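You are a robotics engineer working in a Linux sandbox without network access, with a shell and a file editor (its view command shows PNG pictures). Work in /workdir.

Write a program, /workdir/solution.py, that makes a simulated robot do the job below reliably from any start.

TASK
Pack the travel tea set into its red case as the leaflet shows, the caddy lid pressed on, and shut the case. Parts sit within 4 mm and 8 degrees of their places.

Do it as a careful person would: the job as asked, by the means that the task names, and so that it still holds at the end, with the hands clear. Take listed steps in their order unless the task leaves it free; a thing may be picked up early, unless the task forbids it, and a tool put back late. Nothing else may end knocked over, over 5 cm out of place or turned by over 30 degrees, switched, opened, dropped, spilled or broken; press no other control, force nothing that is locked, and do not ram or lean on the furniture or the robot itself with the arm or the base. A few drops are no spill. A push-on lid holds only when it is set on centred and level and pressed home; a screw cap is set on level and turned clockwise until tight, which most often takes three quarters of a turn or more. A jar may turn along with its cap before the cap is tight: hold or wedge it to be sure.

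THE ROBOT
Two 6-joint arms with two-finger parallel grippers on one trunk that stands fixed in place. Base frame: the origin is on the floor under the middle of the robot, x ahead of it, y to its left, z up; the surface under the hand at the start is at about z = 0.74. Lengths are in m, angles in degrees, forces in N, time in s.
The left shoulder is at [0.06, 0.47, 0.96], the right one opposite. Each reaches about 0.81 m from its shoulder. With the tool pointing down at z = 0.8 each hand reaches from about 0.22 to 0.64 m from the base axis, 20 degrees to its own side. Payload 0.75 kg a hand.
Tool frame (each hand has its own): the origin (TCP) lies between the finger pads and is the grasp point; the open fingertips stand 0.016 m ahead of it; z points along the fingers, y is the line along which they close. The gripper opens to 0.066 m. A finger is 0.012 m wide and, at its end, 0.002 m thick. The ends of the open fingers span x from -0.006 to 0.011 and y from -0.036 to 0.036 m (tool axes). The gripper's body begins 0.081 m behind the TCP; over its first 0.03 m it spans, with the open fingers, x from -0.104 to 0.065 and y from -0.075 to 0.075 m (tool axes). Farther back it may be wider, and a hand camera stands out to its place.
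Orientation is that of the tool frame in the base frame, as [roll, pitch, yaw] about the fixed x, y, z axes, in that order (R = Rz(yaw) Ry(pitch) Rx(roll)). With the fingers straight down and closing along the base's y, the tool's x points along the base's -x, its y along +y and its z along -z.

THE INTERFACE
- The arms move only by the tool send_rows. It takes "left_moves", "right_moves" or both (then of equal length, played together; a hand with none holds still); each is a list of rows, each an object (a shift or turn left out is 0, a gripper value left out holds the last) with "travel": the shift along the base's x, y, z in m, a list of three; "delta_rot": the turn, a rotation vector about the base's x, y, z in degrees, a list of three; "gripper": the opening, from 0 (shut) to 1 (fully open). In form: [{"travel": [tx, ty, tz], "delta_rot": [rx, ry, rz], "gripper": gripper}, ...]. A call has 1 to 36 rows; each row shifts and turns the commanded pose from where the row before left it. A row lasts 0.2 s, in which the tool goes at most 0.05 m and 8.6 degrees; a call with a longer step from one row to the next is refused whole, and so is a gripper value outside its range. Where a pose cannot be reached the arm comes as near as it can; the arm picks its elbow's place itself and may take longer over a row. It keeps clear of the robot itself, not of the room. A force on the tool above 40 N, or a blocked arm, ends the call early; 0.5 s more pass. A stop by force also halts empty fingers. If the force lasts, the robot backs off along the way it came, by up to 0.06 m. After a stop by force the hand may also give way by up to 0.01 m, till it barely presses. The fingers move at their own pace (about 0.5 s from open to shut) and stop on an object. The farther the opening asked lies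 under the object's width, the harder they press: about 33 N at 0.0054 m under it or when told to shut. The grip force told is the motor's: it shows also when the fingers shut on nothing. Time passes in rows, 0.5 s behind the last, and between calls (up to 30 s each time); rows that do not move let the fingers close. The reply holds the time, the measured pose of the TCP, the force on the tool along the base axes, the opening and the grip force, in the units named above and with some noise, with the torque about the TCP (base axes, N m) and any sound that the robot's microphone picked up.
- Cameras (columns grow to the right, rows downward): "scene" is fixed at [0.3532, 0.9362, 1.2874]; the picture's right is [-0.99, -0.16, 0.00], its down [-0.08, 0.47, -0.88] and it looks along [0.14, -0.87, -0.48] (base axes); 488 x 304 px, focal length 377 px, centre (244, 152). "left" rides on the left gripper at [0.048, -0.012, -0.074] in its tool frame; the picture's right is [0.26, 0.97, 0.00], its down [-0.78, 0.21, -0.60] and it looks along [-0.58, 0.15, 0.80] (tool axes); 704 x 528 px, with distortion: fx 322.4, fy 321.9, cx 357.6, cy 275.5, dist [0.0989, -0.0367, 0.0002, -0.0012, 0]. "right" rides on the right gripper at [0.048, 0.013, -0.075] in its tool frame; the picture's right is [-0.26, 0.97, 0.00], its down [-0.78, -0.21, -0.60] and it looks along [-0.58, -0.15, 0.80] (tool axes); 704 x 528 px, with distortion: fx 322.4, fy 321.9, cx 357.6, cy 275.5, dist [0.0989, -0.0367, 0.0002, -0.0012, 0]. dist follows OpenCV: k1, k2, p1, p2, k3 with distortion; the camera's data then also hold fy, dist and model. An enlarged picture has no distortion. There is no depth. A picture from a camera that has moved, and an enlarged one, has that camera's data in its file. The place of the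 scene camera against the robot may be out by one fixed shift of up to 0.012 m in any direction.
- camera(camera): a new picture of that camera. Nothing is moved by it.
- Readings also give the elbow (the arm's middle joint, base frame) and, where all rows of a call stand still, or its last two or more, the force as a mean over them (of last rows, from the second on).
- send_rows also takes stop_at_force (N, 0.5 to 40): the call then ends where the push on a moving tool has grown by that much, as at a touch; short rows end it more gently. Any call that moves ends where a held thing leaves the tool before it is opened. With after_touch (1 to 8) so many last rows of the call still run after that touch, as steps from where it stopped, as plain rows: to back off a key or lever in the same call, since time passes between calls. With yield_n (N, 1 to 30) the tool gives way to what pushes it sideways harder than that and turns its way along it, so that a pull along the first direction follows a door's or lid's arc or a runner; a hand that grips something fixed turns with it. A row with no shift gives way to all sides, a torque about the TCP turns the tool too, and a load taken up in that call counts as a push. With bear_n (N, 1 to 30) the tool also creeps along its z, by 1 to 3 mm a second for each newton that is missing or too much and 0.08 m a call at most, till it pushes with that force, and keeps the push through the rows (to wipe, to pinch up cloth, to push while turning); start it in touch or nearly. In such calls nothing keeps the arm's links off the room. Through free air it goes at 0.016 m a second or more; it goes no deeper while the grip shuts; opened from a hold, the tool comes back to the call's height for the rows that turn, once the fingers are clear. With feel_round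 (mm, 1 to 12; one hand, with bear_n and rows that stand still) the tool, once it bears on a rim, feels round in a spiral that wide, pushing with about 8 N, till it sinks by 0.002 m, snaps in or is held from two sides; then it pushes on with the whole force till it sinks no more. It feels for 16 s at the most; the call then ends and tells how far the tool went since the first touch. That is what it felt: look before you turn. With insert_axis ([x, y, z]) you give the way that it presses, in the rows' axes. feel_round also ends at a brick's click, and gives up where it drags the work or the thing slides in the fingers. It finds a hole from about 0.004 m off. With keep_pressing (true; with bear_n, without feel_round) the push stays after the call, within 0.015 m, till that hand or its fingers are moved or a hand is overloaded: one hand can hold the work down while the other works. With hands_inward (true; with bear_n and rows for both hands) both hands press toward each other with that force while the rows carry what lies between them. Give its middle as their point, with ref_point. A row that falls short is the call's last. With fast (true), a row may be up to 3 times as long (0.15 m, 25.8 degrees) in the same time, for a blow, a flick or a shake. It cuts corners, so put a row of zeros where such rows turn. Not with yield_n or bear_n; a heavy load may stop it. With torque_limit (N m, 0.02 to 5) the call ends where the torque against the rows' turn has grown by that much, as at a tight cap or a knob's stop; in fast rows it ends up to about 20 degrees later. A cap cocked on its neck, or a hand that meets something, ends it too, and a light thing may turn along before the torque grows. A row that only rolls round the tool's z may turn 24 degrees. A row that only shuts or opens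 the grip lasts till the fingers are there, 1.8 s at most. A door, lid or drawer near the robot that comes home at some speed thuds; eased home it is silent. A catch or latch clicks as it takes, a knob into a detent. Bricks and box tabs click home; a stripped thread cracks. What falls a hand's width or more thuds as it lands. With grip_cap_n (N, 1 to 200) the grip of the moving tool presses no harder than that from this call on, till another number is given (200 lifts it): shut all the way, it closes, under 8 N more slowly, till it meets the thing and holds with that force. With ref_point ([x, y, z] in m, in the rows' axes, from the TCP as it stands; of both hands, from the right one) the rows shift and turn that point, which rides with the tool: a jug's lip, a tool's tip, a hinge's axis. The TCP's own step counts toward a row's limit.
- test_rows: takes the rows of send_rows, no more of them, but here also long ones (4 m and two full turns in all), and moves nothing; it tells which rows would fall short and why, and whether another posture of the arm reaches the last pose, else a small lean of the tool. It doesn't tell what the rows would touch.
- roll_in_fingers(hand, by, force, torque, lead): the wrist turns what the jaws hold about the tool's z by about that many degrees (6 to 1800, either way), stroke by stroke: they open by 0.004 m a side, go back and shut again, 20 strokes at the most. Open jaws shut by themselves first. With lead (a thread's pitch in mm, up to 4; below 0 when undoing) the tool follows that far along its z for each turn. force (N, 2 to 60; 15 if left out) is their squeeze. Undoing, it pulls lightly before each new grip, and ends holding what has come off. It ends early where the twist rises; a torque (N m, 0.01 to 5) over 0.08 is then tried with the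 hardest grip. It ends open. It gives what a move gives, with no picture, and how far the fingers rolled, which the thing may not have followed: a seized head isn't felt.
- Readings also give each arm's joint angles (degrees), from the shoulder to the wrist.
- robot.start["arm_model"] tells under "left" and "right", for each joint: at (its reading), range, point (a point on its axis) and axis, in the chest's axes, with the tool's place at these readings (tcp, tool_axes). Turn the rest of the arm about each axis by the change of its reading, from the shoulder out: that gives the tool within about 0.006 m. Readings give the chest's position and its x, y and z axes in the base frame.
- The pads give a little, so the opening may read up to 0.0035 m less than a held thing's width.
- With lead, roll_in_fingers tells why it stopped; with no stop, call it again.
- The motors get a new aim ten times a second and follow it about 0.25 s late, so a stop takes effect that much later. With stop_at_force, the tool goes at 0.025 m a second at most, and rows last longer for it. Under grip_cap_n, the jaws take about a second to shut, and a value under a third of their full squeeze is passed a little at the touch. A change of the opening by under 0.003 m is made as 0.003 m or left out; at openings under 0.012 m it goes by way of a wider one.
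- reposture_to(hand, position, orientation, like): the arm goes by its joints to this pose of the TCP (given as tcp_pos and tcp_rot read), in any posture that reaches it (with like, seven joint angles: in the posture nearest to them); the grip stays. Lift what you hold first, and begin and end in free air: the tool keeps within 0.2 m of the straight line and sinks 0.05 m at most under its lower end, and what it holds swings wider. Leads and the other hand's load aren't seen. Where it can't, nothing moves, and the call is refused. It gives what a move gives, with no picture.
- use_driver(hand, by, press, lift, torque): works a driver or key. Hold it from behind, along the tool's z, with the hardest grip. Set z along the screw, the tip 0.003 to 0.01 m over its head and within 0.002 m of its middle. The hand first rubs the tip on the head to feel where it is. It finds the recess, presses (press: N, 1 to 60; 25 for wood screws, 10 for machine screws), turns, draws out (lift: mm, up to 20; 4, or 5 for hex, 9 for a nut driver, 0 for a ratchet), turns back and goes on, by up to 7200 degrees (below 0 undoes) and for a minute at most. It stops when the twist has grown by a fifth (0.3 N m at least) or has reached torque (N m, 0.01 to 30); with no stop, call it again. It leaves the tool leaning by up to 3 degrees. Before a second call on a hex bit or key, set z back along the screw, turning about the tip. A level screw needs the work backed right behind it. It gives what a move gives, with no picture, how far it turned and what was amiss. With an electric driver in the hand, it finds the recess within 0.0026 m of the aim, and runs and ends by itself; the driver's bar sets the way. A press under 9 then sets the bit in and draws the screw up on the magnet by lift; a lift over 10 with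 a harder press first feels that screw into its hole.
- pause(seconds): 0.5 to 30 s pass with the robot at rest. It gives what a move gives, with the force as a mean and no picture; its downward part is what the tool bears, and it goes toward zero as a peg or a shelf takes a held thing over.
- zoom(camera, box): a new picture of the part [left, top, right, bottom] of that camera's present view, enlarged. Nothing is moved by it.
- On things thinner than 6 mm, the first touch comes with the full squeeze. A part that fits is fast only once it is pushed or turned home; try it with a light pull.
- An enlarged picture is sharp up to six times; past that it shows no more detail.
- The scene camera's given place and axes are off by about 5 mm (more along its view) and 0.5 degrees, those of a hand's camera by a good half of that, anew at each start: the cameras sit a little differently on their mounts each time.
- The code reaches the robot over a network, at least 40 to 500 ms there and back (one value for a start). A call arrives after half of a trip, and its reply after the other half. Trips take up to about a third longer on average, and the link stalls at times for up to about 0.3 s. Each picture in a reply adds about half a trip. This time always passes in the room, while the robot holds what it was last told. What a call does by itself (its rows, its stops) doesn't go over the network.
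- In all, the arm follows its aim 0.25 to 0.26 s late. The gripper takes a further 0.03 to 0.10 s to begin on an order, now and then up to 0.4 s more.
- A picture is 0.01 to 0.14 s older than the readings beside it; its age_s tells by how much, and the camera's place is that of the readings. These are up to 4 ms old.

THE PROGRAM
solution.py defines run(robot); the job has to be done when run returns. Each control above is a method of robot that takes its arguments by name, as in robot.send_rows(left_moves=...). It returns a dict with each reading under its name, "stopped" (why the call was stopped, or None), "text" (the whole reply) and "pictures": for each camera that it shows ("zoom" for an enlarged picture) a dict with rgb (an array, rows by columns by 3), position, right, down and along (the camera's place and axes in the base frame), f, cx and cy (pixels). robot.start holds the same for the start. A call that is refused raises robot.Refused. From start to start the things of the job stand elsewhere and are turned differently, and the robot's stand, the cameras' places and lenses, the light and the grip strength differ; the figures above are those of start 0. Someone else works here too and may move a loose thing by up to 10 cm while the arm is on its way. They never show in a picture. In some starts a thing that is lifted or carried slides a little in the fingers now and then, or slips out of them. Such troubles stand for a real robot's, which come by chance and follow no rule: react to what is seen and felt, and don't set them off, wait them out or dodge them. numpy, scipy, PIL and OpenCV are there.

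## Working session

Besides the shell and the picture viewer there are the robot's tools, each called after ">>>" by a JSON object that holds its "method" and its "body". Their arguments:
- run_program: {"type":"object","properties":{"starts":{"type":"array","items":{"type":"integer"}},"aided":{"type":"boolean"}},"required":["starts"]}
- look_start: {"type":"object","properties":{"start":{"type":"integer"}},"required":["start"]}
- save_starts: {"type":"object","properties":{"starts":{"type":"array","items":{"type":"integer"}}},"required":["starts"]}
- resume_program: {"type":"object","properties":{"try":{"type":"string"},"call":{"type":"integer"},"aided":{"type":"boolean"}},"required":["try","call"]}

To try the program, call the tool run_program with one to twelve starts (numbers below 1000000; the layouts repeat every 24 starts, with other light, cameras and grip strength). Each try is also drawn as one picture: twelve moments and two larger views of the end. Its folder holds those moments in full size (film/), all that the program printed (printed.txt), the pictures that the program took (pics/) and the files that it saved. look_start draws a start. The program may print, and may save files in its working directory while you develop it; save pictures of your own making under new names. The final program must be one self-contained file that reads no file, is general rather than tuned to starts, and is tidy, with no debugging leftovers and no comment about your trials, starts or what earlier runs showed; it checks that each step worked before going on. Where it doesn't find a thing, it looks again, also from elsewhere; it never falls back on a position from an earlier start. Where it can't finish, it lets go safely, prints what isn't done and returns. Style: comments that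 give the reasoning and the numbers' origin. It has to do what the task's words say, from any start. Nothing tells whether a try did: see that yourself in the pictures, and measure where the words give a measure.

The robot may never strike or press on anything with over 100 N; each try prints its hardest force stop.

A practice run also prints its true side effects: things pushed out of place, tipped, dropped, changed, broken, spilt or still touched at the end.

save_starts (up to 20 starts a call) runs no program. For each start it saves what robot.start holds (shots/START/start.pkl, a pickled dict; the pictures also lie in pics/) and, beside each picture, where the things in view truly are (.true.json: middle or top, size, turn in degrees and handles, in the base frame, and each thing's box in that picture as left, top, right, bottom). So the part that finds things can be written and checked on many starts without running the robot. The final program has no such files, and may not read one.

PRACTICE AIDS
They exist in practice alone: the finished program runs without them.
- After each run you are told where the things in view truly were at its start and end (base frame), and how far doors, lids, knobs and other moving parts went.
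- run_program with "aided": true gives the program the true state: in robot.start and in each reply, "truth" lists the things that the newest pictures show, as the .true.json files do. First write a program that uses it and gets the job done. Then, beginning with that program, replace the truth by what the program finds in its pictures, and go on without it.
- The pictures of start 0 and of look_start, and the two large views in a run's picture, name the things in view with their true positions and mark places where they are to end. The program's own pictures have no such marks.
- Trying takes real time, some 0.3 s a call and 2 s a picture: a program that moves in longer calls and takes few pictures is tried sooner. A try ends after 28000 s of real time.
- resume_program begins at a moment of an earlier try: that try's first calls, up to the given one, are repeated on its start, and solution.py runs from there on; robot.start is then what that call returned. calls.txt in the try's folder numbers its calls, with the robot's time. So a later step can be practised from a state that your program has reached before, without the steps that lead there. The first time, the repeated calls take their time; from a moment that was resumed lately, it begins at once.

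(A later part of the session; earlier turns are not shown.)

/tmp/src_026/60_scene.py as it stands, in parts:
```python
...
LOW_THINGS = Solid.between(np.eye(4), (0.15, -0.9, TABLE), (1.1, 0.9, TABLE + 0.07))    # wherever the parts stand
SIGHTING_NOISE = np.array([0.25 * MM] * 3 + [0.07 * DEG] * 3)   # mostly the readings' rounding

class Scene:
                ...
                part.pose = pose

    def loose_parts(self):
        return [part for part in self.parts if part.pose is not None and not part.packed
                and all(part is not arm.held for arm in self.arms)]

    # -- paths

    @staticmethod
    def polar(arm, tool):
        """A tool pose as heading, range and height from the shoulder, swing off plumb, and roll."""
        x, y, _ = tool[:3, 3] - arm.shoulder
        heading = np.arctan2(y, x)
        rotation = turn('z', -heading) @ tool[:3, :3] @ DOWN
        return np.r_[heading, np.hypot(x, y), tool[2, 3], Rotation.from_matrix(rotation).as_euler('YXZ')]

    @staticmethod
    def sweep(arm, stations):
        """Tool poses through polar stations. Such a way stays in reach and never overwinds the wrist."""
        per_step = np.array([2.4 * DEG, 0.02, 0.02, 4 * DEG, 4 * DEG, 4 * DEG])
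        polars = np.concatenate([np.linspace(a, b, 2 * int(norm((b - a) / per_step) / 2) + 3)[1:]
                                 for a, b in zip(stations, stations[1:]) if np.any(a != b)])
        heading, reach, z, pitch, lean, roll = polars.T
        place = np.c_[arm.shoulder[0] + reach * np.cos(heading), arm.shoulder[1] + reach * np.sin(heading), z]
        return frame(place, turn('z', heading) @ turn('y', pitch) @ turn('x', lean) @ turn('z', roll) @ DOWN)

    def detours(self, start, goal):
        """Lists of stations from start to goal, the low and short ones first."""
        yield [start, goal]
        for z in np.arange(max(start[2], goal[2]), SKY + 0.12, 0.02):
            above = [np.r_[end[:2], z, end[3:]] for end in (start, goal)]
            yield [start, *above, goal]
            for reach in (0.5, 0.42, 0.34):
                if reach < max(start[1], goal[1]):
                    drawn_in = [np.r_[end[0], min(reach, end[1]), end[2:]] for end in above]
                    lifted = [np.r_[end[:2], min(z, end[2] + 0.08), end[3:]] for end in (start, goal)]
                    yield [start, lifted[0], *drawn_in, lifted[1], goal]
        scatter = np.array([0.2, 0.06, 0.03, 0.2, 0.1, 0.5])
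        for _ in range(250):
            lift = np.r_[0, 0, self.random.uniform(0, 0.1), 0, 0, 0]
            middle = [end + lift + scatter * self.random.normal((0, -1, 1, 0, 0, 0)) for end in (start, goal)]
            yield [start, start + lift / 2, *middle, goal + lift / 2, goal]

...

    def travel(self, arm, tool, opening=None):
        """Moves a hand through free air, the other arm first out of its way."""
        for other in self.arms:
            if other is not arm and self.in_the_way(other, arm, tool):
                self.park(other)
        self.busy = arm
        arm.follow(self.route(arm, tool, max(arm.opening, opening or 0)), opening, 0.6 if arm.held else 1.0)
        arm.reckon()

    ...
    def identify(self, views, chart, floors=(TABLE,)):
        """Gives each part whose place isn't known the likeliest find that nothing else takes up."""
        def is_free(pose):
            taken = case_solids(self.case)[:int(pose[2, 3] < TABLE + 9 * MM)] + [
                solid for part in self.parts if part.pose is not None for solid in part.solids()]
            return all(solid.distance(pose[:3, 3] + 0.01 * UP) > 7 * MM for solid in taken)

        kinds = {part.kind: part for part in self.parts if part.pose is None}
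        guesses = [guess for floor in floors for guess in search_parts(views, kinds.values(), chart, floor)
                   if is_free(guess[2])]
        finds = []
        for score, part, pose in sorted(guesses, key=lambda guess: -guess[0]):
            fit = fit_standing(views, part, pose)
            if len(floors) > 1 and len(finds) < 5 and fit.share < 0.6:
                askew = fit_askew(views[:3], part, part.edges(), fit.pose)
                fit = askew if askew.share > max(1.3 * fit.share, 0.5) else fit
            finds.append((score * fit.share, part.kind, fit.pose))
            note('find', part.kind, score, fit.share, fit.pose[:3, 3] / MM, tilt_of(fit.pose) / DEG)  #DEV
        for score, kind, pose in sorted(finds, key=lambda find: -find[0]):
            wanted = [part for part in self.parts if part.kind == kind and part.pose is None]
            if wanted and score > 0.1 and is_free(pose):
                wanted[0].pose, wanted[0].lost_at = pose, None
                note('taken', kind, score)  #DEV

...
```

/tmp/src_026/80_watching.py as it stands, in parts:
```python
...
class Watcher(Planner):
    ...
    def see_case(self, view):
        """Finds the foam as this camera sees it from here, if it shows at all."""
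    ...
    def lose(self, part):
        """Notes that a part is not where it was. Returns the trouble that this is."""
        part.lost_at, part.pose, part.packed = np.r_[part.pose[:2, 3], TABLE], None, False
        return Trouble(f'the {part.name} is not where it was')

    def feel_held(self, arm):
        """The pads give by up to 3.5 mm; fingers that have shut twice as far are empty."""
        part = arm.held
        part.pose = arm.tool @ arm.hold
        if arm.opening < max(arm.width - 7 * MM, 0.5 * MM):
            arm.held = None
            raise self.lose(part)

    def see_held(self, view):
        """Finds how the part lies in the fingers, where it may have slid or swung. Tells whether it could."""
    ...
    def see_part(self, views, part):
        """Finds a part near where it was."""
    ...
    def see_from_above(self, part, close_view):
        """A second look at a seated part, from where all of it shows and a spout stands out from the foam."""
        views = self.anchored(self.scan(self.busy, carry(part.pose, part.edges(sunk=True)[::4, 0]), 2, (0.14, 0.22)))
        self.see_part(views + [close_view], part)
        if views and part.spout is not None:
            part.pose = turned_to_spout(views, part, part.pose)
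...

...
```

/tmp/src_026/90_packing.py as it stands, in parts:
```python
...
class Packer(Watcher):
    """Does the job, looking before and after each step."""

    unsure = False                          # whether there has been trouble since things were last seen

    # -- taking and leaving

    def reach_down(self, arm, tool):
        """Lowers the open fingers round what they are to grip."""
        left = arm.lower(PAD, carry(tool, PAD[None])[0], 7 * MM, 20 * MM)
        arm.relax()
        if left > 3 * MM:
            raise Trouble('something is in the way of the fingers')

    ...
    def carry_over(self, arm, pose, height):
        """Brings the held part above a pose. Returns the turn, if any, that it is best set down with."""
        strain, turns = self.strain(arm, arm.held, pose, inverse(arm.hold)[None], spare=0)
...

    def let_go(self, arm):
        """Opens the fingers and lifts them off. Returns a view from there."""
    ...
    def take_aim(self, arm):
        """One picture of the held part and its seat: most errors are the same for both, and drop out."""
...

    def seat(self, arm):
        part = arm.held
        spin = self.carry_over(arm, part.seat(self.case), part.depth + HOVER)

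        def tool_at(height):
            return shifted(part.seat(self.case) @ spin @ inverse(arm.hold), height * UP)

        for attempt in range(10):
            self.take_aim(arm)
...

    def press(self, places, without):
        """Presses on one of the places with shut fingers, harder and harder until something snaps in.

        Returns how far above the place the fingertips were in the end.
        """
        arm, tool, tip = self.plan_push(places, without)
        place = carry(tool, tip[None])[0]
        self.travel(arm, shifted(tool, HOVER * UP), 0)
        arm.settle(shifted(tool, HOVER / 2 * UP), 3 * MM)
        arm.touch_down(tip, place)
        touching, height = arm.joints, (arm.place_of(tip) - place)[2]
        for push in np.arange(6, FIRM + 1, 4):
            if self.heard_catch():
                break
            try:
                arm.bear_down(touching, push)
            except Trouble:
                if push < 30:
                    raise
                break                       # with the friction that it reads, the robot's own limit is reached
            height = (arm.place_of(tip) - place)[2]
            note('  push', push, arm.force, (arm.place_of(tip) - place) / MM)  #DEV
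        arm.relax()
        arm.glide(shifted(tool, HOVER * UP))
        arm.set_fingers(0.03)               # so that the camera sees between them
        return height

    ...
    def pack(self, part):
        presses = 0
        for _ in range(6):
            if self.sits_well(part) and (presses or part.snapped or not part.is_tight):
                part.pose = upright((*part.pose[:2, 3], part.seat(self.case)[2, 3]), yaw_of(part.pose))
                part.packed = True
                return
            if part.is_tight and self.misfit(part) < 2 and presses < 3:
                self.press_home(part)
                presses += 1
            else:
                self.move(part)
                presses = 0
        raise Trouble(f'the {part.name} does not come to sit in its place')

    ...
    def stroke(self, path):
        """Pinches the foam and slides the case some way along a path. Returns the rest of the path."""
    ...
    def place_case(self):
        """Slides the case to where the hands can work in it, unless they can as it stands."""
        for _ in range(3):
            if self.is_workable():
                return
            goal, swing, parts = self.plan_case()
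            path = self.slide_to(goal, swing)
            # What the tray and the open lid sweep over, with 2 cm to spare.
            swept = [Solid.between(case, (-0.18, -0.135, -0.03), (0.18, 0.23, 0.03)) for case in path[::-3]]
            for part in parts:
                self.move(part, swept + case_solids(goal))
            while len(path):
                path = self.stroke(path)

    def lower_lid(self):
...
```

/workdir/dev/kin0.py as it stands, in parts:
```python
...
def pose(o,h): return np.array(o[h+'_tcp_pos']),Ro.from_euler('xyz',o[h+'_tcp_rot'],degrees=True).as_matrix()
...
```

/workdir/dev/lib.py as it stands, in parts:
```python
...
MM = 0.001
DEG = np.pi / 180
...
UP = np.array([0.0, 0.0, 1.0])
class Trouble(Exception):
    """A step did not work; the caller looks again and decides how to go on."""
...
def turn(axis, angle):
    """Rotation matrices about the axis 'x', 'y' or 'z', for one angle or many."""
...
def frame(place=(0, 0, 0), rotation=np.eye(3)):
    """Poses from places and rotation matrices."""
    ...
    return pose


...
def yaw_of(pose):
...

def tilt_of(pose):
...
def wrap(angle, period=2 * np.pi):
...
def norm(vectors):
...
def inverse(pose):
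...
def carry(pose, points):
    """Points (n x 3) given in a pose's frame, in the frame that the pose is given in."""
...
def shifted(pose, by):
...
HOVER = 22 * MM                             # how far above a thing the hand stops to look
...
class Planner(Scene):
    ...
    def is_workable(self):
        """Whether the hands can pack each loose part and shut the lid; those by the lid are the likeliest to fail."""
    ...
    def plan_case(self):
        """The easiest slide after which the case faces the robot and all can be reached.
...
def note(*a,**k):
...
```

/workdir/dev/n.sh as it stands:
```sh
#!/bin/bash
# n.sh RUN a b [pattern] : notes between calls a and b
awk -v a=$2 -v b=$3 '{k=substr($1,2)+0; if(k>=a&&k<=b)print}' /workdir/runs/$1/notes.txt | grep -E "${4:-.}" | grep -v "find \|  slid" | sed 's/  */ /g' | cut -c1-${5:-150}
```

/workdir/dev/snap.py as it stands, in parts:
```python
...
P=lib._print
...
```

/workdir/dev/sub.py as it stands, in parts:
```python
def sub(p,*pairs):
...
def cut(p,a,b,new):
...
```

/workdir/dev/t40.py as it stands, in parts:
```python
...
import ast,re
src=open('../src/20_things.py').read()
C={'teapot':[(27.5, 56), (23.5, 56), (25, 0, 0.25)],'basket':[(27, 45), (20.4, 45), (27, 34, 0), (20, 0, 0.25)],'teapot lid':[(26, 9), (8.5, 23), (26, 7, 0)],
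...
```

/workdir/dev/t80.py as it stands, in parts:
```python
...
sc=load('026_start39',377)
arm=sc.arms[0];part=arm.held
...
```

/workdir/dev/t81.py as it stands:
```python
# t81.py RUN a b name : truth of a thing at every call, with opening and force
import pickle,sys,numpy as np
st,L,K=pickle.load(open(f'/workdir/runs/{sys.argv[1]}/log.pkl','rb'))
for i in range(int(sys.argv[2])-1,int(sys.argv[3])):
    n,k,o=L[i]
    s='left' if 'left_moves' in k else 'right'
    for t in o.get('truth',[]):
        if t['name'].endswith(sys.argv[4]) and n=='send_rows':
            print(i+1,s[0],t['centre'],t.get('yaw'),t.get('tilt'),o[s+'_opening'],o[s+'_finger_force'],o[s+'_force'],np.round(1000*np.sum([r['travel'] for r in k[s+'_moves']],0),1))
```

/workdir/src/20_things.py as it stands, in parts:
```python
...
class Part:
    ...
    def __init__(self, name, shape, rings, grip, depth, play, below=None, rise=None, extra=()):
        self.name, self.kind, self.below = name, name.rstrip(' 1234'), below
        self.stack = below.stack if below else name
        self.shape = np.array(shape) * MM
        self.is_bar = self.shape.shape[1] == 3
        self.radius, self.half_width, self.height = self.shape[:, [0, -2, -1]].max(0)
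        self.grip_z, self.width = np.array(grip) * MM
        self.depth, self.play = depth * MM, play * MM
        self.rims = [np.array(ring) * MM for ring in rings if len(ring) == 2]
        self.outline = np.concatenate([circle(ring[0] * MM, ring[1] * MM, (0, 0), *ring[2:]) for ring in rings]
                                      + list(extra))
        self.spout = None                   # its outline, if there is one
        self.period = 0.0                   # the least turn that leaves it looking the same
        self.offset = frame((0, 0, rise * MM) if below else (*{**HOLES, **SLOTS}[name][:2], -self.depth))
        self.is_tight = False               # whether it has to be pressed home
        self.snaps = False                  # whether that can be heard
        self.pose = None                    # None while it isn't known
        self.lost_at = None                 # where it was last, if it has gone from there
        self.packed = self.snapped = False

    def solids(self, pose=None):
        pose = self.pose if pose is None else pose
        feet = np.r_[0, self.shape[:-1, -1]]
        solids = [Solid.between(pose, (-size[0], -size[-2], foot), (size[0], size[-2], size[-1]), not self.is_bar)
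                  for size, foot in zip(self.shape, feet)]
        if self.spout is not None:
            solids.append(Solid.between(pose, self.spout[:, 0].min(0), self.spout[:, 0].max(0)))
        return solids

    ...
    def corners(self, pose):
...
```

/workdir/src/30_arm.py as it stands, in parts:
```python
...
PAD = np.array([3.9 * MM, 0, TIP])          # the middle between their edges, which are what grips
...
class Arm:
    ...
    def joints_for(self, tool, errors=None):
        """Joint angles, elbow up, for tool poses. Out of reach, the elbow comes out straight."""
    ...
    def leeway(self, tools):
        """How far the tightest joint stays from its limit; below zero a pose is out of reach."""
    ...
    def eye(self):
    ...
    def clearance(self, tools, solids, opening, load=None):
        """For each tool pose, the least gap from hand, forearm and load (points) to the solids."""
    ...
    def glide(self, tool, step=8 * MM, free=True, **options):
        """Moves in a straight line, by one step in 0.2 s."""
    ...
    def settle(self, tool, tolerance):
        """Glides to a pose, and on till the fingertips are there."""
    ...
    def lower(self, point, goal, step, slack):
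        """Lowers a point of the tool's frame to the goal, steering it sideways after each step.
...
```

```bash
cd /workdir/dev; python3 - <<'E'
from sub import *
sub('60_scene.py',
"SIGHTING_NOISE =","POLAR_STEP = np.array([2.4 * DEG, 0.02, 0.02, 4 * DEG, 4 * DEG, 4 * DEG])     # each moves the hand by about 2 cm\nSIGHTING_NOISE =",
"""        per_step = np.array([2.4 * DEG, 0.02, 0.02, 4 * DEG, 4 * DEG, 4 * DEG])
""","",
"(b - a) / per_step","(b - a) / POLAR_STEP",
"""    def detours(self, start, goal):""","""    @staticmethod
    def detours(start, goal):""")
cut('60_scene.py',"        scatter = np.array([0.2, 0.06","    def travel(",'''
    def explore(self, start, goal, is_clear):
        """Stations from start to goal, or None: clear ways branch out at random from both, till two can be joined."""
        def nearest(ways, station):
            return ways[np.argmin(norm(([way[-1] for way in ways] - station) / POLAR_STEP))]

        trees = [[start]], [[goal]]
        low = np.minimum(start, goal) - POLAR_STEP * (10, 10, 0, 8, 4, 12)
        high = np.maximum(start, goal) + POLAR_STEP * (10, 3, 15, 8, 4, 12)
        for k in range(3000):
            target = self.random.uniform(low, high)
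            way = nearest(trees[k % 2], target)
            way = way + [way[-1] + (target - way[-1]) * 3 / norm((target - way[-1]) / POLAR_STEP)]
            if is_clear(way[-2:]):
                trees[k % 2].append(way)
                rest = nearest(trees[1 - k % 2], way[-1])
                if is_clear([way[-1], rest[-1]]):
                    stations = rest + way[::-1] if k % 2 else way + rest[::-1]
                    for i in range(len(stations) - 2, 0, -1):       # needless corners are cut
                        if is_clear(stations[i - 1:i + 2:2]):
                            del stations[i]
                    note('explored', k, len(stations))  #DEV
                    return stations
        return None

    def route(self, arm, tool, opening):
        """The lowest way to a tool pose that keeps clear of everything."""
        solids = self.solids(without=[arm.held])
        load = arm.held.corners(arm.hold) if arm.held else None
        ends = np.array([arm.tool, tool])
        at_ends = arm.clearance(ends, solids, opening, load)
        least_leeway = min(0.0, *arm.leeway(ends)) - 0.3 * DEG

        def lack(stations):
            """The moving arm strays by about 1 cm; less room than 18 mm will do only where an end has less."""
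            tools = self.sweep(arm, stations)
            if arm.leeway(tools).min() < least_leeway or np.abs(np.diff(arm.joints_for(tools), axis=0)).max() > 1:
                return np.inf
            from_ends = norm(tools[:, None, :3, 3] - ends[:, :3, 3])
            wanted = np.minimum(18 * MM, (at_ends - MM + 0.1 * from_ends).min(1))
            return np.max(wanted - arm.clearance(tools, solids, opening, load))

        start, goal = (self.polar(arm, end) for end in ends)
        best = (8 * MM, None)
        for stations in self.detours(start, goal):
            best = min(best, (lack(stations), stations), key=lambda way: way[0])
            if best[0] <= 0:
                break
        else:
            stations = self.explore(start, goal, lambda way: lack(way) < best[0] / 2) or best[1]
        if stations is None:
            raise Trouble(f'the {arm.side} arm has no clear way')
        return self.sweep(arm, stations)[1::2]

''')
E
python3 build.py; cat >> t80.py <<'E'
import time
lib.ECHO=1
for k in range(6):
    t=time.time();T=sc.route(arm,tool,arm.opening);P(len(T),time.time()-t,arm.clearance(T,solids,arm.opening,ld).min(),T[:,2,3].max())
E
python3 t80.py; ./n.sh 026_start16 630 670 "plan|PRINT|=====|see" 140; cat t66.py | head -30
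```

```text
2417 lines
held teapot tool [0.29,-0.39,0.81] [3.92,-72.23,129.03,26.26,41.4,-133.86]
[0.04517237] [0.52,-0.03,0.84] [42.58,-27.23,40.72,4.38,54.9,-16.16]
[0.05 0.02] [20.97040782 17.52662214]
[0.33,0.24,0.81,0.04,0.35,1.71] [0.76,0.63,0.84,-0.34,0.08,0.22]
[0] explored 110 5 
29 1.599198341369629 0.020000000000000018 1.0184628598169216
[0] explored 123 5 
30 1.6519944667816162 0.018274906946099168 0.9913670956796077
[0] explored 104 7 
34 1.559704065322876 0.014453639512164891 0.9533629416473621
[0] explored 139 5 
30 1.8223857879638672 0.014876427410498834 1.0113669697724144
[0] explored 138 5 
26 1.7203941345214844 0.015037004822559158 1.0066457915508793
[0] explored 108 5 
29 1.5371148586273193 0.01925667242571867 1.0115551133543055
[636] see case 40/40 [0.1,0.1,-0.,-0.,0.,-0.] 
[636] see stopper 55/114 [0.1,4.4,0.,0.,-0.,-0.] 
[636] see stopper 85/114 [1.2,2.1,3.1,1.8,-1.4,-0.] 
[658] see case 17/17 [0.1,-0.5,0.1,-0.,-0.,-0.1] 
[658] see stopper 79/112 [0.6,1.4,0.,-0.,-0.,-0.1] 
[658] ===== pack caddy lid t 962.00 
[658] plan caddy lid right cost=8.70 direct=inf grip=[0.,50.,0.] via=[0.56,-0.34]
[658] PRINT Trouble: the right arm has no clear way 
[662] see case 138/147 [0.5,-0.5,0.4,0.,-0.,0.] 
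[662] ===== pack caddy lid' t 971.90 
[662] plan caddy lid right cost=8.60 direct=inf grip=[0.,50.,0.] via=[0.61,-0.34]
[664] see caddy lid 156/164 [-0.6,0.2,1.2,0.,-0.,-3.3] 
# per seating: tilt, attempts, first aim error, height left
from snap import *
import collections
E=collections.defaultdict(list)
for f in [f for r in sys.argv[1:] for f in sorted(glob.glob(f'/workdir/runs/{r}_start*'))]:
    R=Replay(f);F=R.keep['fits'];lows=R.keep.get('low',[]);n=0
    for k,(c,label,pts,pose,hits,share) in enumerate(F[:-1]):
        if label=='held' and F[k+1][0]==c and F[k+1][1]=='case':
            a=next(a for a in R.keep['snap'][c]['arms'] if a['held'] is not None);part=R.scene.parts[a['held']]
            pp=pose@frame(-PAD)@a['hold'];bel=inverse(F[k+1][3])@pp@frame((0,{'teapot':-.007,'jug':-.005}.get(part.name,0),part.height/2))
            T=R.log[c][2].get('truth',[]);tc=[t for t in T if t['name']=='tea case'];tp=[t for t in T if t['name']==NAMES[part.kind]]
            err=min([norm((bel[:3,3]-carry(inverse(upright((*tc[0]['centre'][:2],.77),tc[0]['yaw']*DEG)),np.array([t['centre']]))[0])[:2]) for t in tp],default=np.nan)/MM if tc else np.nan
            nxt=next((g for g in F[k+2:] if g[1] in('held',part.name)),None)
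            if nxt is None:continue
            n+=1
            if n==1:e0=err
            if nxt[1]!='held':
                left=-[l for m,l in lows if m<=nxt[0]][-1][-1][2]/MM;g=inverse(a['hold']);tilt=np.arcsin(g[2,0])/DEG
                E[part.kind].append((round(-tilt/5)*5,n,e0,left));n=0
for k,v in E.items():
    v=np.array(sorted(v));P(k,len(v),'left',fmt(np.percentile(v[:,3],[0,50,90,100]).round(1)),' '.join(f"{t:.0f}:"+''.join('%d'%min(x,9) for x in v[v[:,0]==t,1])+'(%.1f)'%np.nanmax(v[v[:,0]==t,2]) for t in np.unique(v[:,0])))
```

```bash
cd /workdir/dev; python3 t66.py 026 | cut -c1-170; grep -hE "above (teapot|jug) [0-9]" ../runs/026_*/notes.txt | awk '{gsub(/[\[\]]/,"",$7); printf "%s %.1f e%.1f | ",substr($3,1,1),$5,$6-$7}'
```

```text
tongs 18 left [-2.9,-0.1,2.7,5.1] -10:1(0.4) 0:1(1.4) 5:1111(2.2) 10:1111123(3.1) 15:1(1.0) 20:117(1.3) 45:3(2.9)
scoop 16 left [-0.8,0.1,0.3,0.4] -5:1(0.6) 5:1111111111(4.4) 10:111(1.1) 15:1(0.5) 30:1(0.1)
teapot 10 left [0.4,0.8,1.2,1.3] 0:1(1.1) 10:1(0.8) 15:1(1.3) 25:1(0.4) 30:11(1.0) 35:11(1.1) 45:1(1.5) 50:1(1.2)
basket 10 left [0.,0.2,1.6,2.7] 10:111(0.5) 15:1111(1.4) 20:11(0.8) 40:1(0.6)
teapot lid 12 left [-0.8,0.4,1.2,2.6] -45:3(4.1) -35:1(0.7) 0:1(1.8) 15:2(0.5) 20:12(0.7) 25:111(1.1) 30:12(0.9) 45:1(1.1)
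jug 10 left [-0.6,0.2,0.4,0.4] 5:1(0.9) 10:111(0.9) 25:114(1.0) 30:11(0.8) 35:3(0.2)
strainer 10 left [-0.3,0.1,0.4,0.4] 0:1(0.7) 5:12(1.0) 10:112(1.0) 15:11(1.6) 25:12(0.7)
caddy 10 left [-0.4,0.2,0.4,0.4] 10:113(1.3) 15:1(0.8) 20:1(0.3) 25:11(1.5) 30:1(0.9) 35:1(1.7) 50:1(4.7)
stopper 10 left [0.5,1.9,3.8,4.8] -45:1(0.2) -40:4(0.9) 0:1(1.0) 5:1(1.0) 10:1(1.0) 25:111(1.3) 30:1(0.9) 45:1(0.7)
caddy lid 10 left [1.1,1.8,2.4,6.1] 0:12(0.9) 5:1(0.4) 10:11111(1.1) 15:1(0.6) 35:2(2.0)
cup 40 left [-0.6,0.,0.3,0.9] -5:11(0.8) 0:111111(1.1) 5:111111(1.6) 10:11111111111111111112(1.6) 20:11(0.8) 30:11(0.8) 35:11(3.0)
t 4.9 e-1.4 | j -0.3 e-0.6 | t -0.1 e-0.2 | j 0.0 e0.0 | t -0.6 e0.7 | j 0.6 e0.7 | t -0.9 e0.6 | j 0.2 e0.6 | t 0.4 e0.9 | j -0.6 e-0.1 | t -0.6 e-0.7 | j -0.3 e0.5 | t -0.1 e-0.7 | j 0.1 e-0.5 | t -3.1 e0.7 | j 0.4 e0.1 | t -0.0 e0.1 | j 0.1 e0.1 | t -0.1 e-0.5 | j 0.2 e-0.6 | 
```

```bash
cd /workdir/dev; python3 - <<'E'
from sub import *
cut('90_packing.py','    def seat(self, arm):','    def press(self, places','''    def insert(self, arm, seat):
        """Lowers the held part into a seat, or else lifts it off again. Tells whether it is well inside."""
        part = arm.held
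        # A bar's length is hard to judge. So the end by the camera goes in first, a little short,
        # and slides up to the slot's end; the slot's sides then guide the rest.
        ahead = np.array([part.is_bar * np.sign(arm.hold[0, 0]), 0, 0])
        first = arm.hold @ frame(part.radius * ahead)
        entry = seat @ frame((part.radius - 3.5 * MM) * ahead, turn('y', 4 * DEG * ahead[0]))
        # Only a little way up: should the stopper have caught after all, the caddy stays in its hole.
        above = shifted(entry @ inverse(first), (part.depth + 8 * MM) * UP)
        arm.settle(above, 3 * MM)
        arm.lower(first[:3, 3], entry[:3, 3] + (part.depth + 2.5 * MM) * UP, 3 * MM, 20 * MM)
        if arm.lower(first[:3, 3], entry[:3, 3] + (part.depth - 3 * MM) * UP, 1.5 * MM, 7 * MM) < 1.5 * MM:
            gripped = frame(carry(inverse(arm.hold), PAD[None])[0] * np.abs(ahead))
            left = arm.lower((arm.hold @ gripped)[:3, 3], (seat @ gripped @ frame(2.5 * MM * ahead))[:3, 3],
                             (1 if part.is_bar else 3) * MM, (3 if part.is_tight else 9) * MM)
            if part.is_tight or left < 0.6 * part.depth:    # what is tight goes no deeper by itself
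                return True
        arm.glide(above)
        return False

    def seat(self, arm):
        part = arm.held
        spin = self.carry_over(arm, part.seat(self.case), part.depth + HOVER)
        for attempt in range(5 if part.is_bar else 10):     # each miss swings a bar further in the fingers
            self.take_aim(arm)
            # If it keeps landing on the rim, the aim itself may be off: it is then varied, along a spiral.
            varied = turn('z', 2.4 * attempt) @ (0.15 * MM * max(attempt - 1, 0), 0, 0)
            if self.insert(arm, shifted(part.seat(self.case) @ spin, varied)):
                break
        else:
            raise Trouble(f'the {part.name} does not go into its seat')
        view = self.let_go(arm)
        self.see_case(view)
        part.pose = part.seat(self.case) @ spin
        if not part.period:
            self.see_part([view], part)
        if part.period or not (part.is_tight or self.sits_well(part)):
            self.see_from_above(part, view)

    def misfit(self, part):
        """How far a part is off its seat, as a share of the 4 mm allowed, or of 6 of the 8 degrees."""
        off = inverse(part.seat(self.case)) @ part.pose
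        aside = carry(off, part.height / 2 * UP[None])[0, :2]
        proud = np.max(part.corners(off)[:, 2]) - np.max(part.corners(np.eye(4))[:, 2])
        twist = wrap(yaw_of(off), part.period) if part.period else 0
        return max(norm([*aside, proud]) / (4 * MM), norm([tilt_of(off), twist, part.roll]) / (6 * DEG))

    def sits_well(self, part):
        return part.snapped if part.snaps else self.misfit(part) < 1

''')
sub('90_packing.py','self.misfit(part) < 2 and presses','self.misfit(part) < 2.8 and presses',
'''            if self.is_workable():
                return
            goal, swing, parts = self.plan_case()
''','''            if not self.under_way and self.is_workable():
                return
            self.under_way = False
            goal, swing, parts = self.plan_case()
''',
'''            while len(path):
                path = self.stroke(path)
''','''            self.under_way = True
            while len(path):
                path = self.stroke(path)
            self.under_way = False
''',
'''were last seen
''','''were last seen
    under_way = False                       # whether a slide of the case has been begun and not ended
''')
sub('20_things.py','''        self.lost_at = None ''','''        self.roll = 0.0                     # how far a bar has rolled from that pose
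        self.lost_at = None ''',
'''    def solids(self, pose=None):''','''    def seen_at(self, pose):
        """Notes a pose. Fingers that shut on a rolled bar set it straight, so its roll is kept apart."""
        self.roll = self.is_bar * np.arctan2(pose[2, 1], pose[2, 2])
        middle = self.height / 2 * UP
        self.pose, self.lost_at = pose @ frame(middle, turn('x', -self.roll)) @ frame(-middle), None

    def solids(self, pose=None):''')
sub('80_watching.py','''            raise self.lose(part)
        part.pose = fit.pose
''','''            raise self.lose(part)
        part.seen_at(fit.pose)
''')
sub('60_scene.py',"wanted[0].pose, wanted[0].lost_at = pose, None","wanted[0].seen_at(pose)")
E
python3 build.py; ./n.sh 026_start37 195 216 "plan|PRINT|=====|see|hue|taken" 140;./n.sh 026_start37 872 900 "plan|PRINT|=====|see|hue|taken" 140; ./n.sh 026_start38 278 297 "plan|PRINT|=====|see|hue|taken" 140; ./n.sh 026_start33 495 512 "plan|PRINT|=====|see|hue|taken" 140; python3 tr.py 026_start37 1 216 scoop;  python3 tr.py 026_start37 290 900 scoop; python3 tr.py 026_start38 1 297 tongs
```

```text
2437 lines
[195] see case 78/88 [0.,-0.2,0.1,0.,0.,0.] 
[199] see tongs 380/488 [-0.3,-0.7,-0.1,-0.,-0.1,-0.2] 
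[199] ===== pack scoop t 450.50 
[199] plan scoop right cost=0.37 direct=0.37 grip=[0.,5.,0.] via=None
[201] see scoop 32/129 [0.1,4.4,-0.6,0.,0.,-1.1] 
[201] hue 0.22 
[201] PRINT Trouble: the scoop is not where it was 
[206] see case 286/286 [-0.,-0.2,-0.2,-0.,-0.,-0.1] 
[212] taken scoop 0.60 
[212] ===== pack scoop' t 483.80 
[212] plan scoop right cost=0.37 direct=0.37 grip=[0.,5.,0.] via=None
[214] see scoop 115/129 [-0.3,-0.,0.5,-0.,0.,0.] 
[875] see case 17/17 [-0.,0.2,0.,0.,-0.,-0.1] 
[875] see cup 4 94/96 [1.,0.6,-0.,-0.,0.,141.8] 
[875] ===== inspect t 1546.10 
[881] see tongs 373/482 [0.,0.8,0.,-0.,-0.,0.6] 
[881] see scoop 156/203 [-1.3,2.6,0.,0.,0.,-180.] 
[881] PRINT Trouble: the scoop has left its place 
[885] see case 41/41 [-0.1,-0.3,0.1,0.,-0.,-0.1] 
[885] ===== inspect' t 1568.80 
[885] plan scoop right cost=2.61 direct=2.61 grip=[0.,30.,0.] via=None
[887] see scoop 88/106 [0.6,3.,-0.,0.,-0.,-179.9] 
[896] see scoop 93/106 [0.7,3.,-0.1,0.,-0.,-180.] 
[899] see held 83/100 [-0.8,0.5,0.3,1.4,0.3,-1.2] 
[281] see case 353/353 [0.7,2.7,0.,-0.,0.,-0.9] 
[281] ===== pack tongs t 589.40 
[281] plan tongs left cost=0.75 direct=0.75 grip=[0.,10.,0.] via=None
[283] see tongs 28/209 [-0.1,6.1,-0.3,0.,-0.,-5.2] 
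[283] hue 0.12 
[283] PRINT Trouble: the tongs is not where it was 
[288] see case 328/331 [-0.4,1.1,0.2,-0.,-0.,-0.1] 
[294] taken tongs 0.32 
[294] ===== pack tongs' t 634.20 
[294] plan tongs left cost=1.92 direct=1.92 grip=[0.,10.,0.] via=None
[296] see tongs 144/162 [-1.1,-0.2,-0.4,-0.,-0.,0.] 
[502] see held 134/158 [-0.5,-0.1,-1.2,-0.1,3.2,0.1] 
[502] see case 9/40 [2.4,-2.2,0.4,-0.,0.,0.6] 
[502] PRINT Trouble: the case is not where it was 
[506] see case 78/90 [4.,-4.7,0.,-0.,-0.,-1.1] 
[508] see held 126/156 [-0.5,0.1,1.7,0.2,-3.9,-0.1] 
3 scoop [0.545, -0.543, 0.748] z[0.74, 0.756] yaw99.0 tilt=0
201 scoop [0.479, -0.521, 0.748] z[0.74, 0.756] yaw102.0 tilt=0
298 scoop [0.378, -0.091, 0.771] z[0.763, 0.779] yaw-84.0 tilt=0
899 scoop [0.377, -0.09, 0.799] z[0.791, 0.808] yaw-84.0 tilt=1
3 tongs [0.556, 0.267, 0.748] z[0.74, 0.756] yaw-109.0 tilt=0
283 tongs [0.582, 0.173, 0.748] z[0.74, 0.756] yaw-110.0 tilt=0
```

```bash
cd /workdir/dev; python3 mv.py 026_start33 440 510; ./n.sh 026_start33 470 502 "plan|PRINT|=====|see" 140; rm -rf /tmp/src_027; cp -r ../src /tmp/src_027
```

```text
501 send_rows tea case [-4. -5.  0.] [0.424, -0.067, 0.756] -89.0 0
501 send_rows clay teapot [-2. -4. -1.] [0.473, 0.032, 0.783] -89.0 0
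501 send_rows infuser basket [-2. -5.  0.] [0.481, 0.032, 0.798] 47.0 0
501 send_rows teapot lid [-3. -5.  0.] [0.481, 0.032, 0.826] 13.0 0
501 send_rows porcelain jug [-4. -6. -2.] [0.476, -0.06, 0.787] -89.0 0
501 send_rows brass strainer [-4. -5.  0.] [0.482, -0.059, 0.818] -23.0 0
501 send_rows bamboo tongs [-4. -5. -1.] [0.419, -0.01, 0.771] -89.0 0
501 send_rows bamboo scoop [-7. -4.  0.] [0.419, -0.158, 0.771] 91.0 0
[476] see caddy 131/172 [-0.2,-0.,0.5,0.1,-0.,0.8] 
[479] see held 140/156 [-0.1,-0.9,-0.2,-0.1,0.1,0.2] 
[481] see held 129/157 [-0.1,-0.,0.2,-0.1,0.1,0.1] 
[481] see case 55/57 [0.2,0.4,0.3,-0.,0.,-0.] 
[502] see held 134/158 [-0.5,-0.1,-1.2,-0.1,3.2,0.1] 
[502] see case 9/40 [2.4,-2.2,0.4,-0.,0.,0.6] 
[502] PRINT Trouble: the case is not where it was 
```

```bash
cd /workdir/dev; ./n.sh 026_start33 481 502 "low|settle" 170; python3 t81.py 026_start33 482 503 "tea caddy"; python3 t81.py 026_start33 482 503 "tea case" | cut -c1-40 | uniq -f2
```

```text
[488] low 7 0.7,1.5,8.1 1.6,2.0,8.2 3.0,2.6,8.8 3.3,1.3,6.9 2.1,0.6,4.6 2.0,0.4,1.5 0.3,-0.9,-0.7 
[496] low 9 0.5,-1.3,3.4 0.9,-0.4,2.9 1.2,0.4,2.6 1.1,1.3,2.2 1.4,1.7,1.9 1.4,2.3,1.7 1.8,2.8,1.3 
[500] low 5 1.8,2.8,14.3 2.0,3.2,14.0 2.4,3.9,13.5 2.8,4.4,13.1 2.9,4.8,12.6 
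482 r [0.488, -0.145, 0.81] 9.0 0 0.0484 24.5 [3.9, 1.5, -1.2] [  1.4  -1.8 -14.1]
483 r [0.489, -0.145, 0.811] 9.0 1 0.0484 24.1 [2.6, 1.4, 1.9] [-0.4 -0.9 -3. ]
484 r [0.49, -0.144, 0.811] 9.0 1 0.0484 24.1 [2.0, 1.5, 3.1] [-0.9 -1.  -3. ]
485 r [0.49, -0.146, 0.809] 9.0 1 0.0484 24.7 [2.0, 2.5, 3.9] [-1. -1. -3.]
486 r [0.489, -0.147, 0.807] 9.0 1 0.0484 24.5 [1.9, 1.4, 5.3] [-1.  -0.8 -3. ]
487 r [0.489, -0.147, 0.804] 9.0 1 0.0484 25.1 [1.7, 0.3, 3.7] [-1.  -0.4 -3. ]
488 r [0.487, -0.148, 0.802] 9.0 1 0.0484 24.7 [2.4, 1.7, 3.0] [-1.  -0.2 -1.5]
489 r [0.487, -0.148, 0.801] 9.0 1 0.0484 24.7 [1.8, 0.7, 3.8] [-0.2  0.5 -1.5]
490 r [0.487, -0.148, 0.8] 9.0 1 0.0484 24.8 [-0.1, -0.6, 5.9] [-0.1  0.6 -1.5]
491 r [0.488, -0.148, 0.8] 9.0 1 0.0484 24.3 [-0.9, -1.1, 6.6] [-0.3  0.8 -1.5]
492 r [0.488, -0.147, 0.8] 9.0 2 0.0486 24.6 [2.0, 1.3, 6.4] [-0.6  0.2 -1.5]
493 r [0.488, -0.146, 0.799] 9.0 3 0.0484 24.8 [2.7, 0.5, 6.8] [-0.7 -0.2 -1.5]
494 r [0.488, -0.146, 0.799] 9.0 3 0.0484 24.8 [4.4, 2.9, 7.6] [-0.7 -0.8 -1.5]
495 r [0.488, -0.146, 0.799] 9.0 4 0.0484 24.7 [4.5, 2.3, 8.3] [-0.8 -1.  -1.5]
496 r [0.488, -0.145, 0.799] 9.0 4 0.0484 24.3 [8.2, 5.4, 7.0] [-0.9 -1.  -1.5]
497 r [0.488, -0.145, 0.798] 9.0 5 0.0484 23.8 [8.0, 6.7, 9.4] [-1. -1. -3.]
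498 r [0.488, -0.145, 0.798] 10.0 6 0.0483 24.1 [7.0, 5.3, 10.2] [-1. -1. -3.]
499 r [0.488, -0.144, 0.797] 10.0 6 0.0483 24.8 [9.9, 6.4, 11.0] [-1. -1. -3.]
500 r [0.488, -0.144, 0.797] 10.0 7 0.0483 24.0 [10.4, 8.5, 8.7] [-1. -1. -3.]
501 r [0.488, -0.147, 0.807] 11.0 3 0.0483 24.0 [-2.2, -1.9, -3.0] [13.4  7.8 38. ]
503 r [0.488, -0.147, 0.807] 11.0 3 0.0483 23.9 [-3.2, -1.2, -0.6] [-0.1 -0.8 -0.3]
482 r [0.428, -0.063, 0.756] -88.0 0 0.0
501 r [0.424, -0.067, 0.756] -89.0 0 0.0
```

>>> {"method": "run_program", "body": {"starts": [27,39,28,24,32,34,36,26,35,41,42,43], "aided": true}}

```text
start 27: the program crashed; ended at 159 s after 76 calls; force stops 0; side effects: none; picture: runs/027_start27/film.png
truly, at the start (base frame, m): tea case middle [0.418, -0.01, 0.756], turned -83.0 degrees; clay teapot middle [0.318, -0.262, 0.769], turned 133.0 degrees; infuser basket middle [0.519, 0.233, 0.762], turned 35.0 degrees; teapot lid middle [0.43, -0.478, 0.752], turned -77.0 degrees; porcelain jug middle [0.287, 0.306, 0.774], turned -58.0 degrees; brass strainer middle [0.413, -0.287, 0.752], turned 9.0 degrees; small tea caddy middle [0.338, 0.21, 0.77], turned 151.0 degrees; caddy stopper middle [0.503, 0.495, 0.75], turned 53.0 degrees; small tea cup middle [0.381, 0.295, 0.758], turned -63.0 degrees; small tea cup middle [0.383, 0.444, 0.758], turned 40.0 degrees; small tea cup middle [0.547, -0.24, 0.758], turned 8.0 degrees; small tea cup middle [0.298, -0.41, 0.758], turned 46.0 degrees; bamboo tongs middle [0.585, 0.484, 0.748], turned 91.0 degrees; bamboo scoop middle [0.7, -0.268, 0.748], turned 127.0 degrees; caddy lid middle [0.486, -0.399, 0.756], turned -22.0 degrees; tea case lid middle [0.61, 0.012, 0.874], turned to 102.0 degrees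 (shut 0.0, open 102.0)
truly, at the end (base frame, m): tea case middle [0.418, -0.01, 0.756], turned -83.0 degrees; clay teapot middle [0.318, -0.262, 0.769], turned 133.0 degrees; infuser basket middle [0.519, 0.233, 0.762], turned 35.0 degrees; teapot lid middle [0.43, -0.478, 0.752], turned -77.0 degrees; porcelain jug middle [0.287, 0.306, 0.774], turned -58.0 degrees; brass strainer middle [0.413, -0.287, 0.752], turned 9.0 degrees; small tea caddy middle [0.338, 0.21, 0.77], turned 151.0 degrees; caddy stopper middle [0.503, 0.495, 0.75], turned 53.0 degrees; small tea cup middle [0.381, 0.295, 0.758], turned -63.0 degrees; small tea cup middle [0.383, 0.444, 0.758], turned 40.0 degrees; small tea cup middle [0.547, -0.24, 0.758], turned 8.0 degrees; small tea cup middle [0.298, -0.41, 0.758], turned 46.0 degrees; bamboo tongs middle [0.585, 0.484, 0.748], turned 91.0 degrees; bamboo scoop middle [0.7, -0.268, 0.748], turned 127.0 degrees; caddy lid middle [0.486, -0.399, 0.756], turned -22.0 degrees; tea case lid middle [0.61, 0.012, 0.874], turned to 102.0 degrees (shut 0.0, open 102.0)
truly, parts that move: tea case lid turns from 0 (shut) to 102 (open) degrees: 102 at the start, 102 to 102 on the way, 102 at the end
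Traceback (most recent call last):
  File "solution.py", line 2437, in run
    def run(robot): dev_run(_run,robot)
                    ~~~~~~~^^^^^^^^^^^^
  File "solution.py", line 2400, in dev_run
    try: f(Recorder(robot))
         ~^^^^^^^^^^^^^^^^^
  File "solution.py", line 2361, in run
    packer.do_job()
    ~~~~~~~~~~~~~^^
  File "solution.py", line 2339, in do_job
    self.survey()
    ~~~~~~~~~~~^^
  File "solution.py", line 1317, in survey
    self.identify(views, Chart((0.18, -0.75), (0.9, 0.7), 1.5 * MM))
    ~~~~~~~~~~~~~^^^^^^^^^^^^^^^^^^^^^^^^^^^^^^^^^^^^^^^^^^^^^^^^^^^
  File "solution.py", line 1333, in identify
    guesses = [guess for floor in floors for guess in search_parts(views, kinds.values(), chart, floor)
                                                      ~~~~~~~~~~~~^^^^^^^^^^^^^^^^^^^^^^^^^^^^^^^^^^^^^
  File "solution.py", line 1014, in search_parts
    scores = np.array([chart.match(edges_at(part.height), moved(top, upright((0, 0, 0), yaw))) for yaw in yaws])
                       ~~~~~~~~~~~^^^^^^^^^^^^^^^^^^^^^^^^^^^^^^^^^^^^^^^^^^^^^^^^^^^^^^^^^^^^
  File "solution.py", line 876, in match
    cos, sin, weight = (correlate(layer, self.kernel(outline, values))
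    ^^^^^^^^^^^^^^^^
  File "solution.py", line 876, in <genexpr>
    cos, sin, weight = (correlate(layer, self.kernel(outline, values))
                                         ~~~~~~~~~~~^^^^^^^^^^^^^^^^^
  File "solution.py", line 868, in kernel
    half = int(np.abs(outline[:, 0, :2]).max() / self.cell) + 2
               ~~~~~~~~~~~~~~~~~~~~~~~~~~~~~^^
ValueError: zero-size array to reduction operation maximum which has no identity

start 39: the program crashed; ended at 148 s after 76 calls; force stops 0; side effects: none; picture: runs/027_start39/film.png
truly, at the start (base frame, m): tea case middle [0.504, -0.048, 0.756], turned 94.0 degrees; clay teapot middle [0.29, -0.391, 0.769], turned -92.0 degrees; infuser basket middle [0.576, 0.382, 0.762], turned -84.0 degrees; teapot lid middle [0.425, -0.318, 0.752], turned 167.0 degrees; porcelain jug middle [0.322, 0.373, 0.774], turned 149.0 degrees; brass strainer middle [0.587, -0.282, 0.752], turned 61.0 degrees; small tea caddy middle [0.412, 0.337, 0.77], turned 10.0 degrees; caddy stopper middle [0.484, 0.298, 0.75], turned 158.0 degrees; small tea cup middle [0.355, 0.219, 0.758], turned 151.0 degrees; small tea cup middle [0.501, 0.408, 0.758], turned 80.0 degrees; small tea cup middle [0.563, -0.391, 0.758], turned -30.0 degrees; bamboo tongs middle [0.604, 0.201, 0.748], turned 102.0 degrees; bamboo scoop middle [0.475, -0.479, 0.748], turned 82.0 degrees; caddy lid middle [0.275, -0.54, 0.756], turned 54.0 degrees; tea case lid middle [0.311, -0.063, 0.874], turned to 102.0 degrees (shut 0.0, open 102.0); leaflet middle [0.739, 0.335, 0.873], turned -90.0 degrees
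truly, at the end (base frame, m): tea case middle [0.504, -0.048, 0.756], turned 94.0 degrees; clay teapot middle [0.29, -0.391, 0.769], turned -92.0 degrees; infuser basket middle [0.576, 0.382, 0.762], turned -84.0 degrees; porcelain jug middle [0.322, 0.373, 0.774], turned 149.0 degrees; brass strainer middle [0.587, -0.282, 0.752], turned 61.0 degrees; small tea caddy middle [0.412, 0.337, 0.77], turned 10.0 degrees; caddy stopper middle [0.484, 0.298, 0.75], turned 158.0 degrees; small tea cup middle [0.355, 0.219, 0.758], turned 151.0 degrees; small tea cup middle [0.501, 0.408, 0.758], turned 80.0 degrees; small tea cup middle [0.563, -0.391, 0.758], turned -30.0 degrees; small tea cup middle [0.376, -0.536, 0.758], turned 155.0 degrees; bamboo tongs middle [0.604, 0.201, 0.748], turned 102.0 degrees; bamboo scoop middle [0.475, -0.479, 0.748], turned 82.0 degrees; caddy lid middle [0.275, -0.54, 0.756], turned 54.0 degrees; tea case lid middle [0.311, -0.063, 0.874], turned to 102.0 degrees (shut 0.0, open 102.0)
truly, parts that move: tea case lid turns from 0 (shut) to 102 (open) degrees: 102 at the start, 102 to 102 on the way, 102 at the end
Traceback (most recent call last):
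  File "solution.py", line 2437, in run
    def run(robot): dev_run(_run,robot)
                    ~~~~~~~^^^^^^^^^^^^
  File "solution.py", line 2400, in dev_run
    try: f(Recorder(robot))
         ~^^^^^^^^^^^^^^^^^
  File "solution.py", line 2361, in run
    packer.do_job()
    ~~~~~~~~~~~~~^^
  File "solution.py", line 2339, in do_job
    self.survey()
    ~~~~~~~~~~~^^
  File "solution.py", line 1317, in survey
    self.identify(views, Chart((0.18, -0.75), (0.9, 0.7), 1.5 * MM))
    ~~~~~~~~~~~~~^^^^^^^^^^^^^^^^^^^^^^^^^^^^^^^^^^^^^^^^^^^^^^^^^^^
  File "solution.py", line 1333, in identify
    guesses = [guess for floor in floors for guess in search_parts(views, kinds.values(), chart, floor)
                                                      ~~~~~~~~~~~~^^^^^^^^^^^^^^^^^^^^^^^^^^^^^^^^^^^^^
  File "solution.py", line 1014, in search_parts
    scores = np.array([chart.match(edges_at(part.height), moved(top, upright((0, 0, 0), yaw))) for yaw in yaws])
                       ~~~~~~~~~~~^^^^^^^^^^^^^^^^^^^^^^^^^^^^^^^^^^^^^^^^^^^^^^^^^^^^^^^^^^^^
  File "solution.py", line 876, in match
    cos, sin, weight = (correlate(layer, self.kernel(outline, values))
    ^^^^^^^^^^^^^^^^
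  File "solution.py", line 876, in <genexpr>
    cos, sin, weight = (correlate(layer, self.kernel(outline, values))
                                         ~~~~~~~~~~~^^^^^^^^^^^^^^^^^
  File "solution.py", line 868, in kernel
    half = int(np.abs(outline[:, 0, :2]).max() / self.cell) + 2
               ~~~~~~~~~~~~~~~~~~~~~~~~~~~~~^^
ValueError: zero-size array to reduction operation maximum which has no identity

start 28: the program crashed; ended at 168 s after 76 calls; force stops 0; side effects: none; picture: runs/027_start28/film.png
truly, at the start (base frame, m): tea case middle [0.41, -0.06, 0.756], turned -90.0 degrees; clay teapot middle [0.435, -0.472, 0.769], turned -164.0 degrees; infuser basket middle [0.527, 0.176, 0.762], turned 121.0 degrees; teapot lid middle [0.581, -0.265, 0.752], turned 152.0 degrees; porcelain jug middle [0.263, 0.16, 0.774], turned 84.0 degrees; brass strainer middle [0.341, -0.269, 0.752], turned 79.0 degrees; small tea caddy middle [0.346, 0.151, 0.77], turned 91.0 degrees; caddy stopper middle [0.44, 0.141, 0.75], turned 148.0 degrees; small tea cup middle [0.315, 0.362, 0.758], turned -157.0 degrees; small tea cup middle [0.36, 0.246, 0.758], turned 20.0 degrees; small tea cup middle [0.423, -0.309, 0.758], turned -15.0 degrees; small tea cup middle [0.325, -0.462, 0.758], turned 95.0 degrees; bamboo tongs middle [0.448, 0.31, 0.748], turned -102.0 degrees; bamboo scoop middle [0.552, -0.426, 0.748], turned 40.0 degrees; caddy lid middle [0.292, -0.383, 0.756], turned -122.0 degrees; tea case lid middle [0.603, -0.06, 0.874], turned to 102.0 degrees (shut 0.0, open 102.0)
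truly, at the end (base frame, m): tea case middle [0.41, -0.06, 0.756], turned -90.0 degrees; clay teapot middle [0.435, -0.472, 0.769], turned -164.0 degrees; infuser basket middle [0.527, 0.176, 0.762], turned 121.0 degrees; teapot lid middle [0.581, -0.265, 0.752], turned 152.0 degrees; porcelain jug middle [0.263, 0.16, 0.774], turned 84.0 degrees; brass strainer middle [0.341, -0.269, 0.752], turned 79.0 degrees; small tea caddy middle [0.346, 0.151, 0.77], turned 91.0 degrees; caddy stopper middle [0.44, 0.141, 0.75], turned 148.0 degrees; small tea cup middle [0.315, 0.362, 0.758], turned -157.0 degrees; small tea cup middle [0.36, 0.246, 0.758], turned 20.0 degrees; small tea cup middle [0.423, -0.309, 0.758], turned -15.0 degrees; small tea cup middle [0.325, -0.462, 0.758], turned 95.0 degrees; bamboo tongs middle [0.448, 0.31, 0.748], turned -102.0 degrees; bamboo scoop middle [0.552, -0.426, 0.748], turned 40.0 degrees; caddy lid middle [0.292, -0.383, 0.756], turned -122.0 degrees; tea case lid middle [0.603, -0.06, 0.874], turned to 102.0 degrees (shut 0.0, open 102.0)
truly, parts that move: tea case lid turns from 0 (shut) to 102 (open) degrees: 102 at the start, 102 to 102 on the way, 102 at the end
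Traceback (most recent call last):
  File "solution.py", line 2437, in run
    def run(robot): dev_run(_run,robot)
                    ~~~~~~~^^^^^^^^^^^^
  File "solution.py", line 2400, in dev_run
    try: f(Recorder(robot))
         ~^^^^^^^^^^^^^^^^^
  File "solution.py", line 2361, in run
    packer.do_job()
    ~~~~~~~~~~~~~^^
  File "solution.py", line 2339, in do_job
    self.survey()
    ~~~~~~~~~~~^^
  File "solution.py", line 1317, in survey
    self.identify(views, Chart((0.18, -0.75), (0.9, 0.7), 1.5 * MM))
    ~~~~~~~~~~~~~^^^^^^^^^^^^^^^^^^^^^^^^^^^^^^^^^^^^^^^^^^^^^^^^^^^
  File "solution.py", line 1333, in identify
    guesses = [guess for floor in floors for guess in search_parts(views, kinds.values(), chart, floor)
                                                      ~~~~~~~~~~~~^^^^^^^^^^^^^^^^^^^^^^^^^^^^^^^^^^^^^
  File "solution.py", line 1014, in search_parts
    scores = np.array([chart.match(edges_at(part.height), moved(top, upright((0, 0, 0), yaw))) for yaw in yaws])
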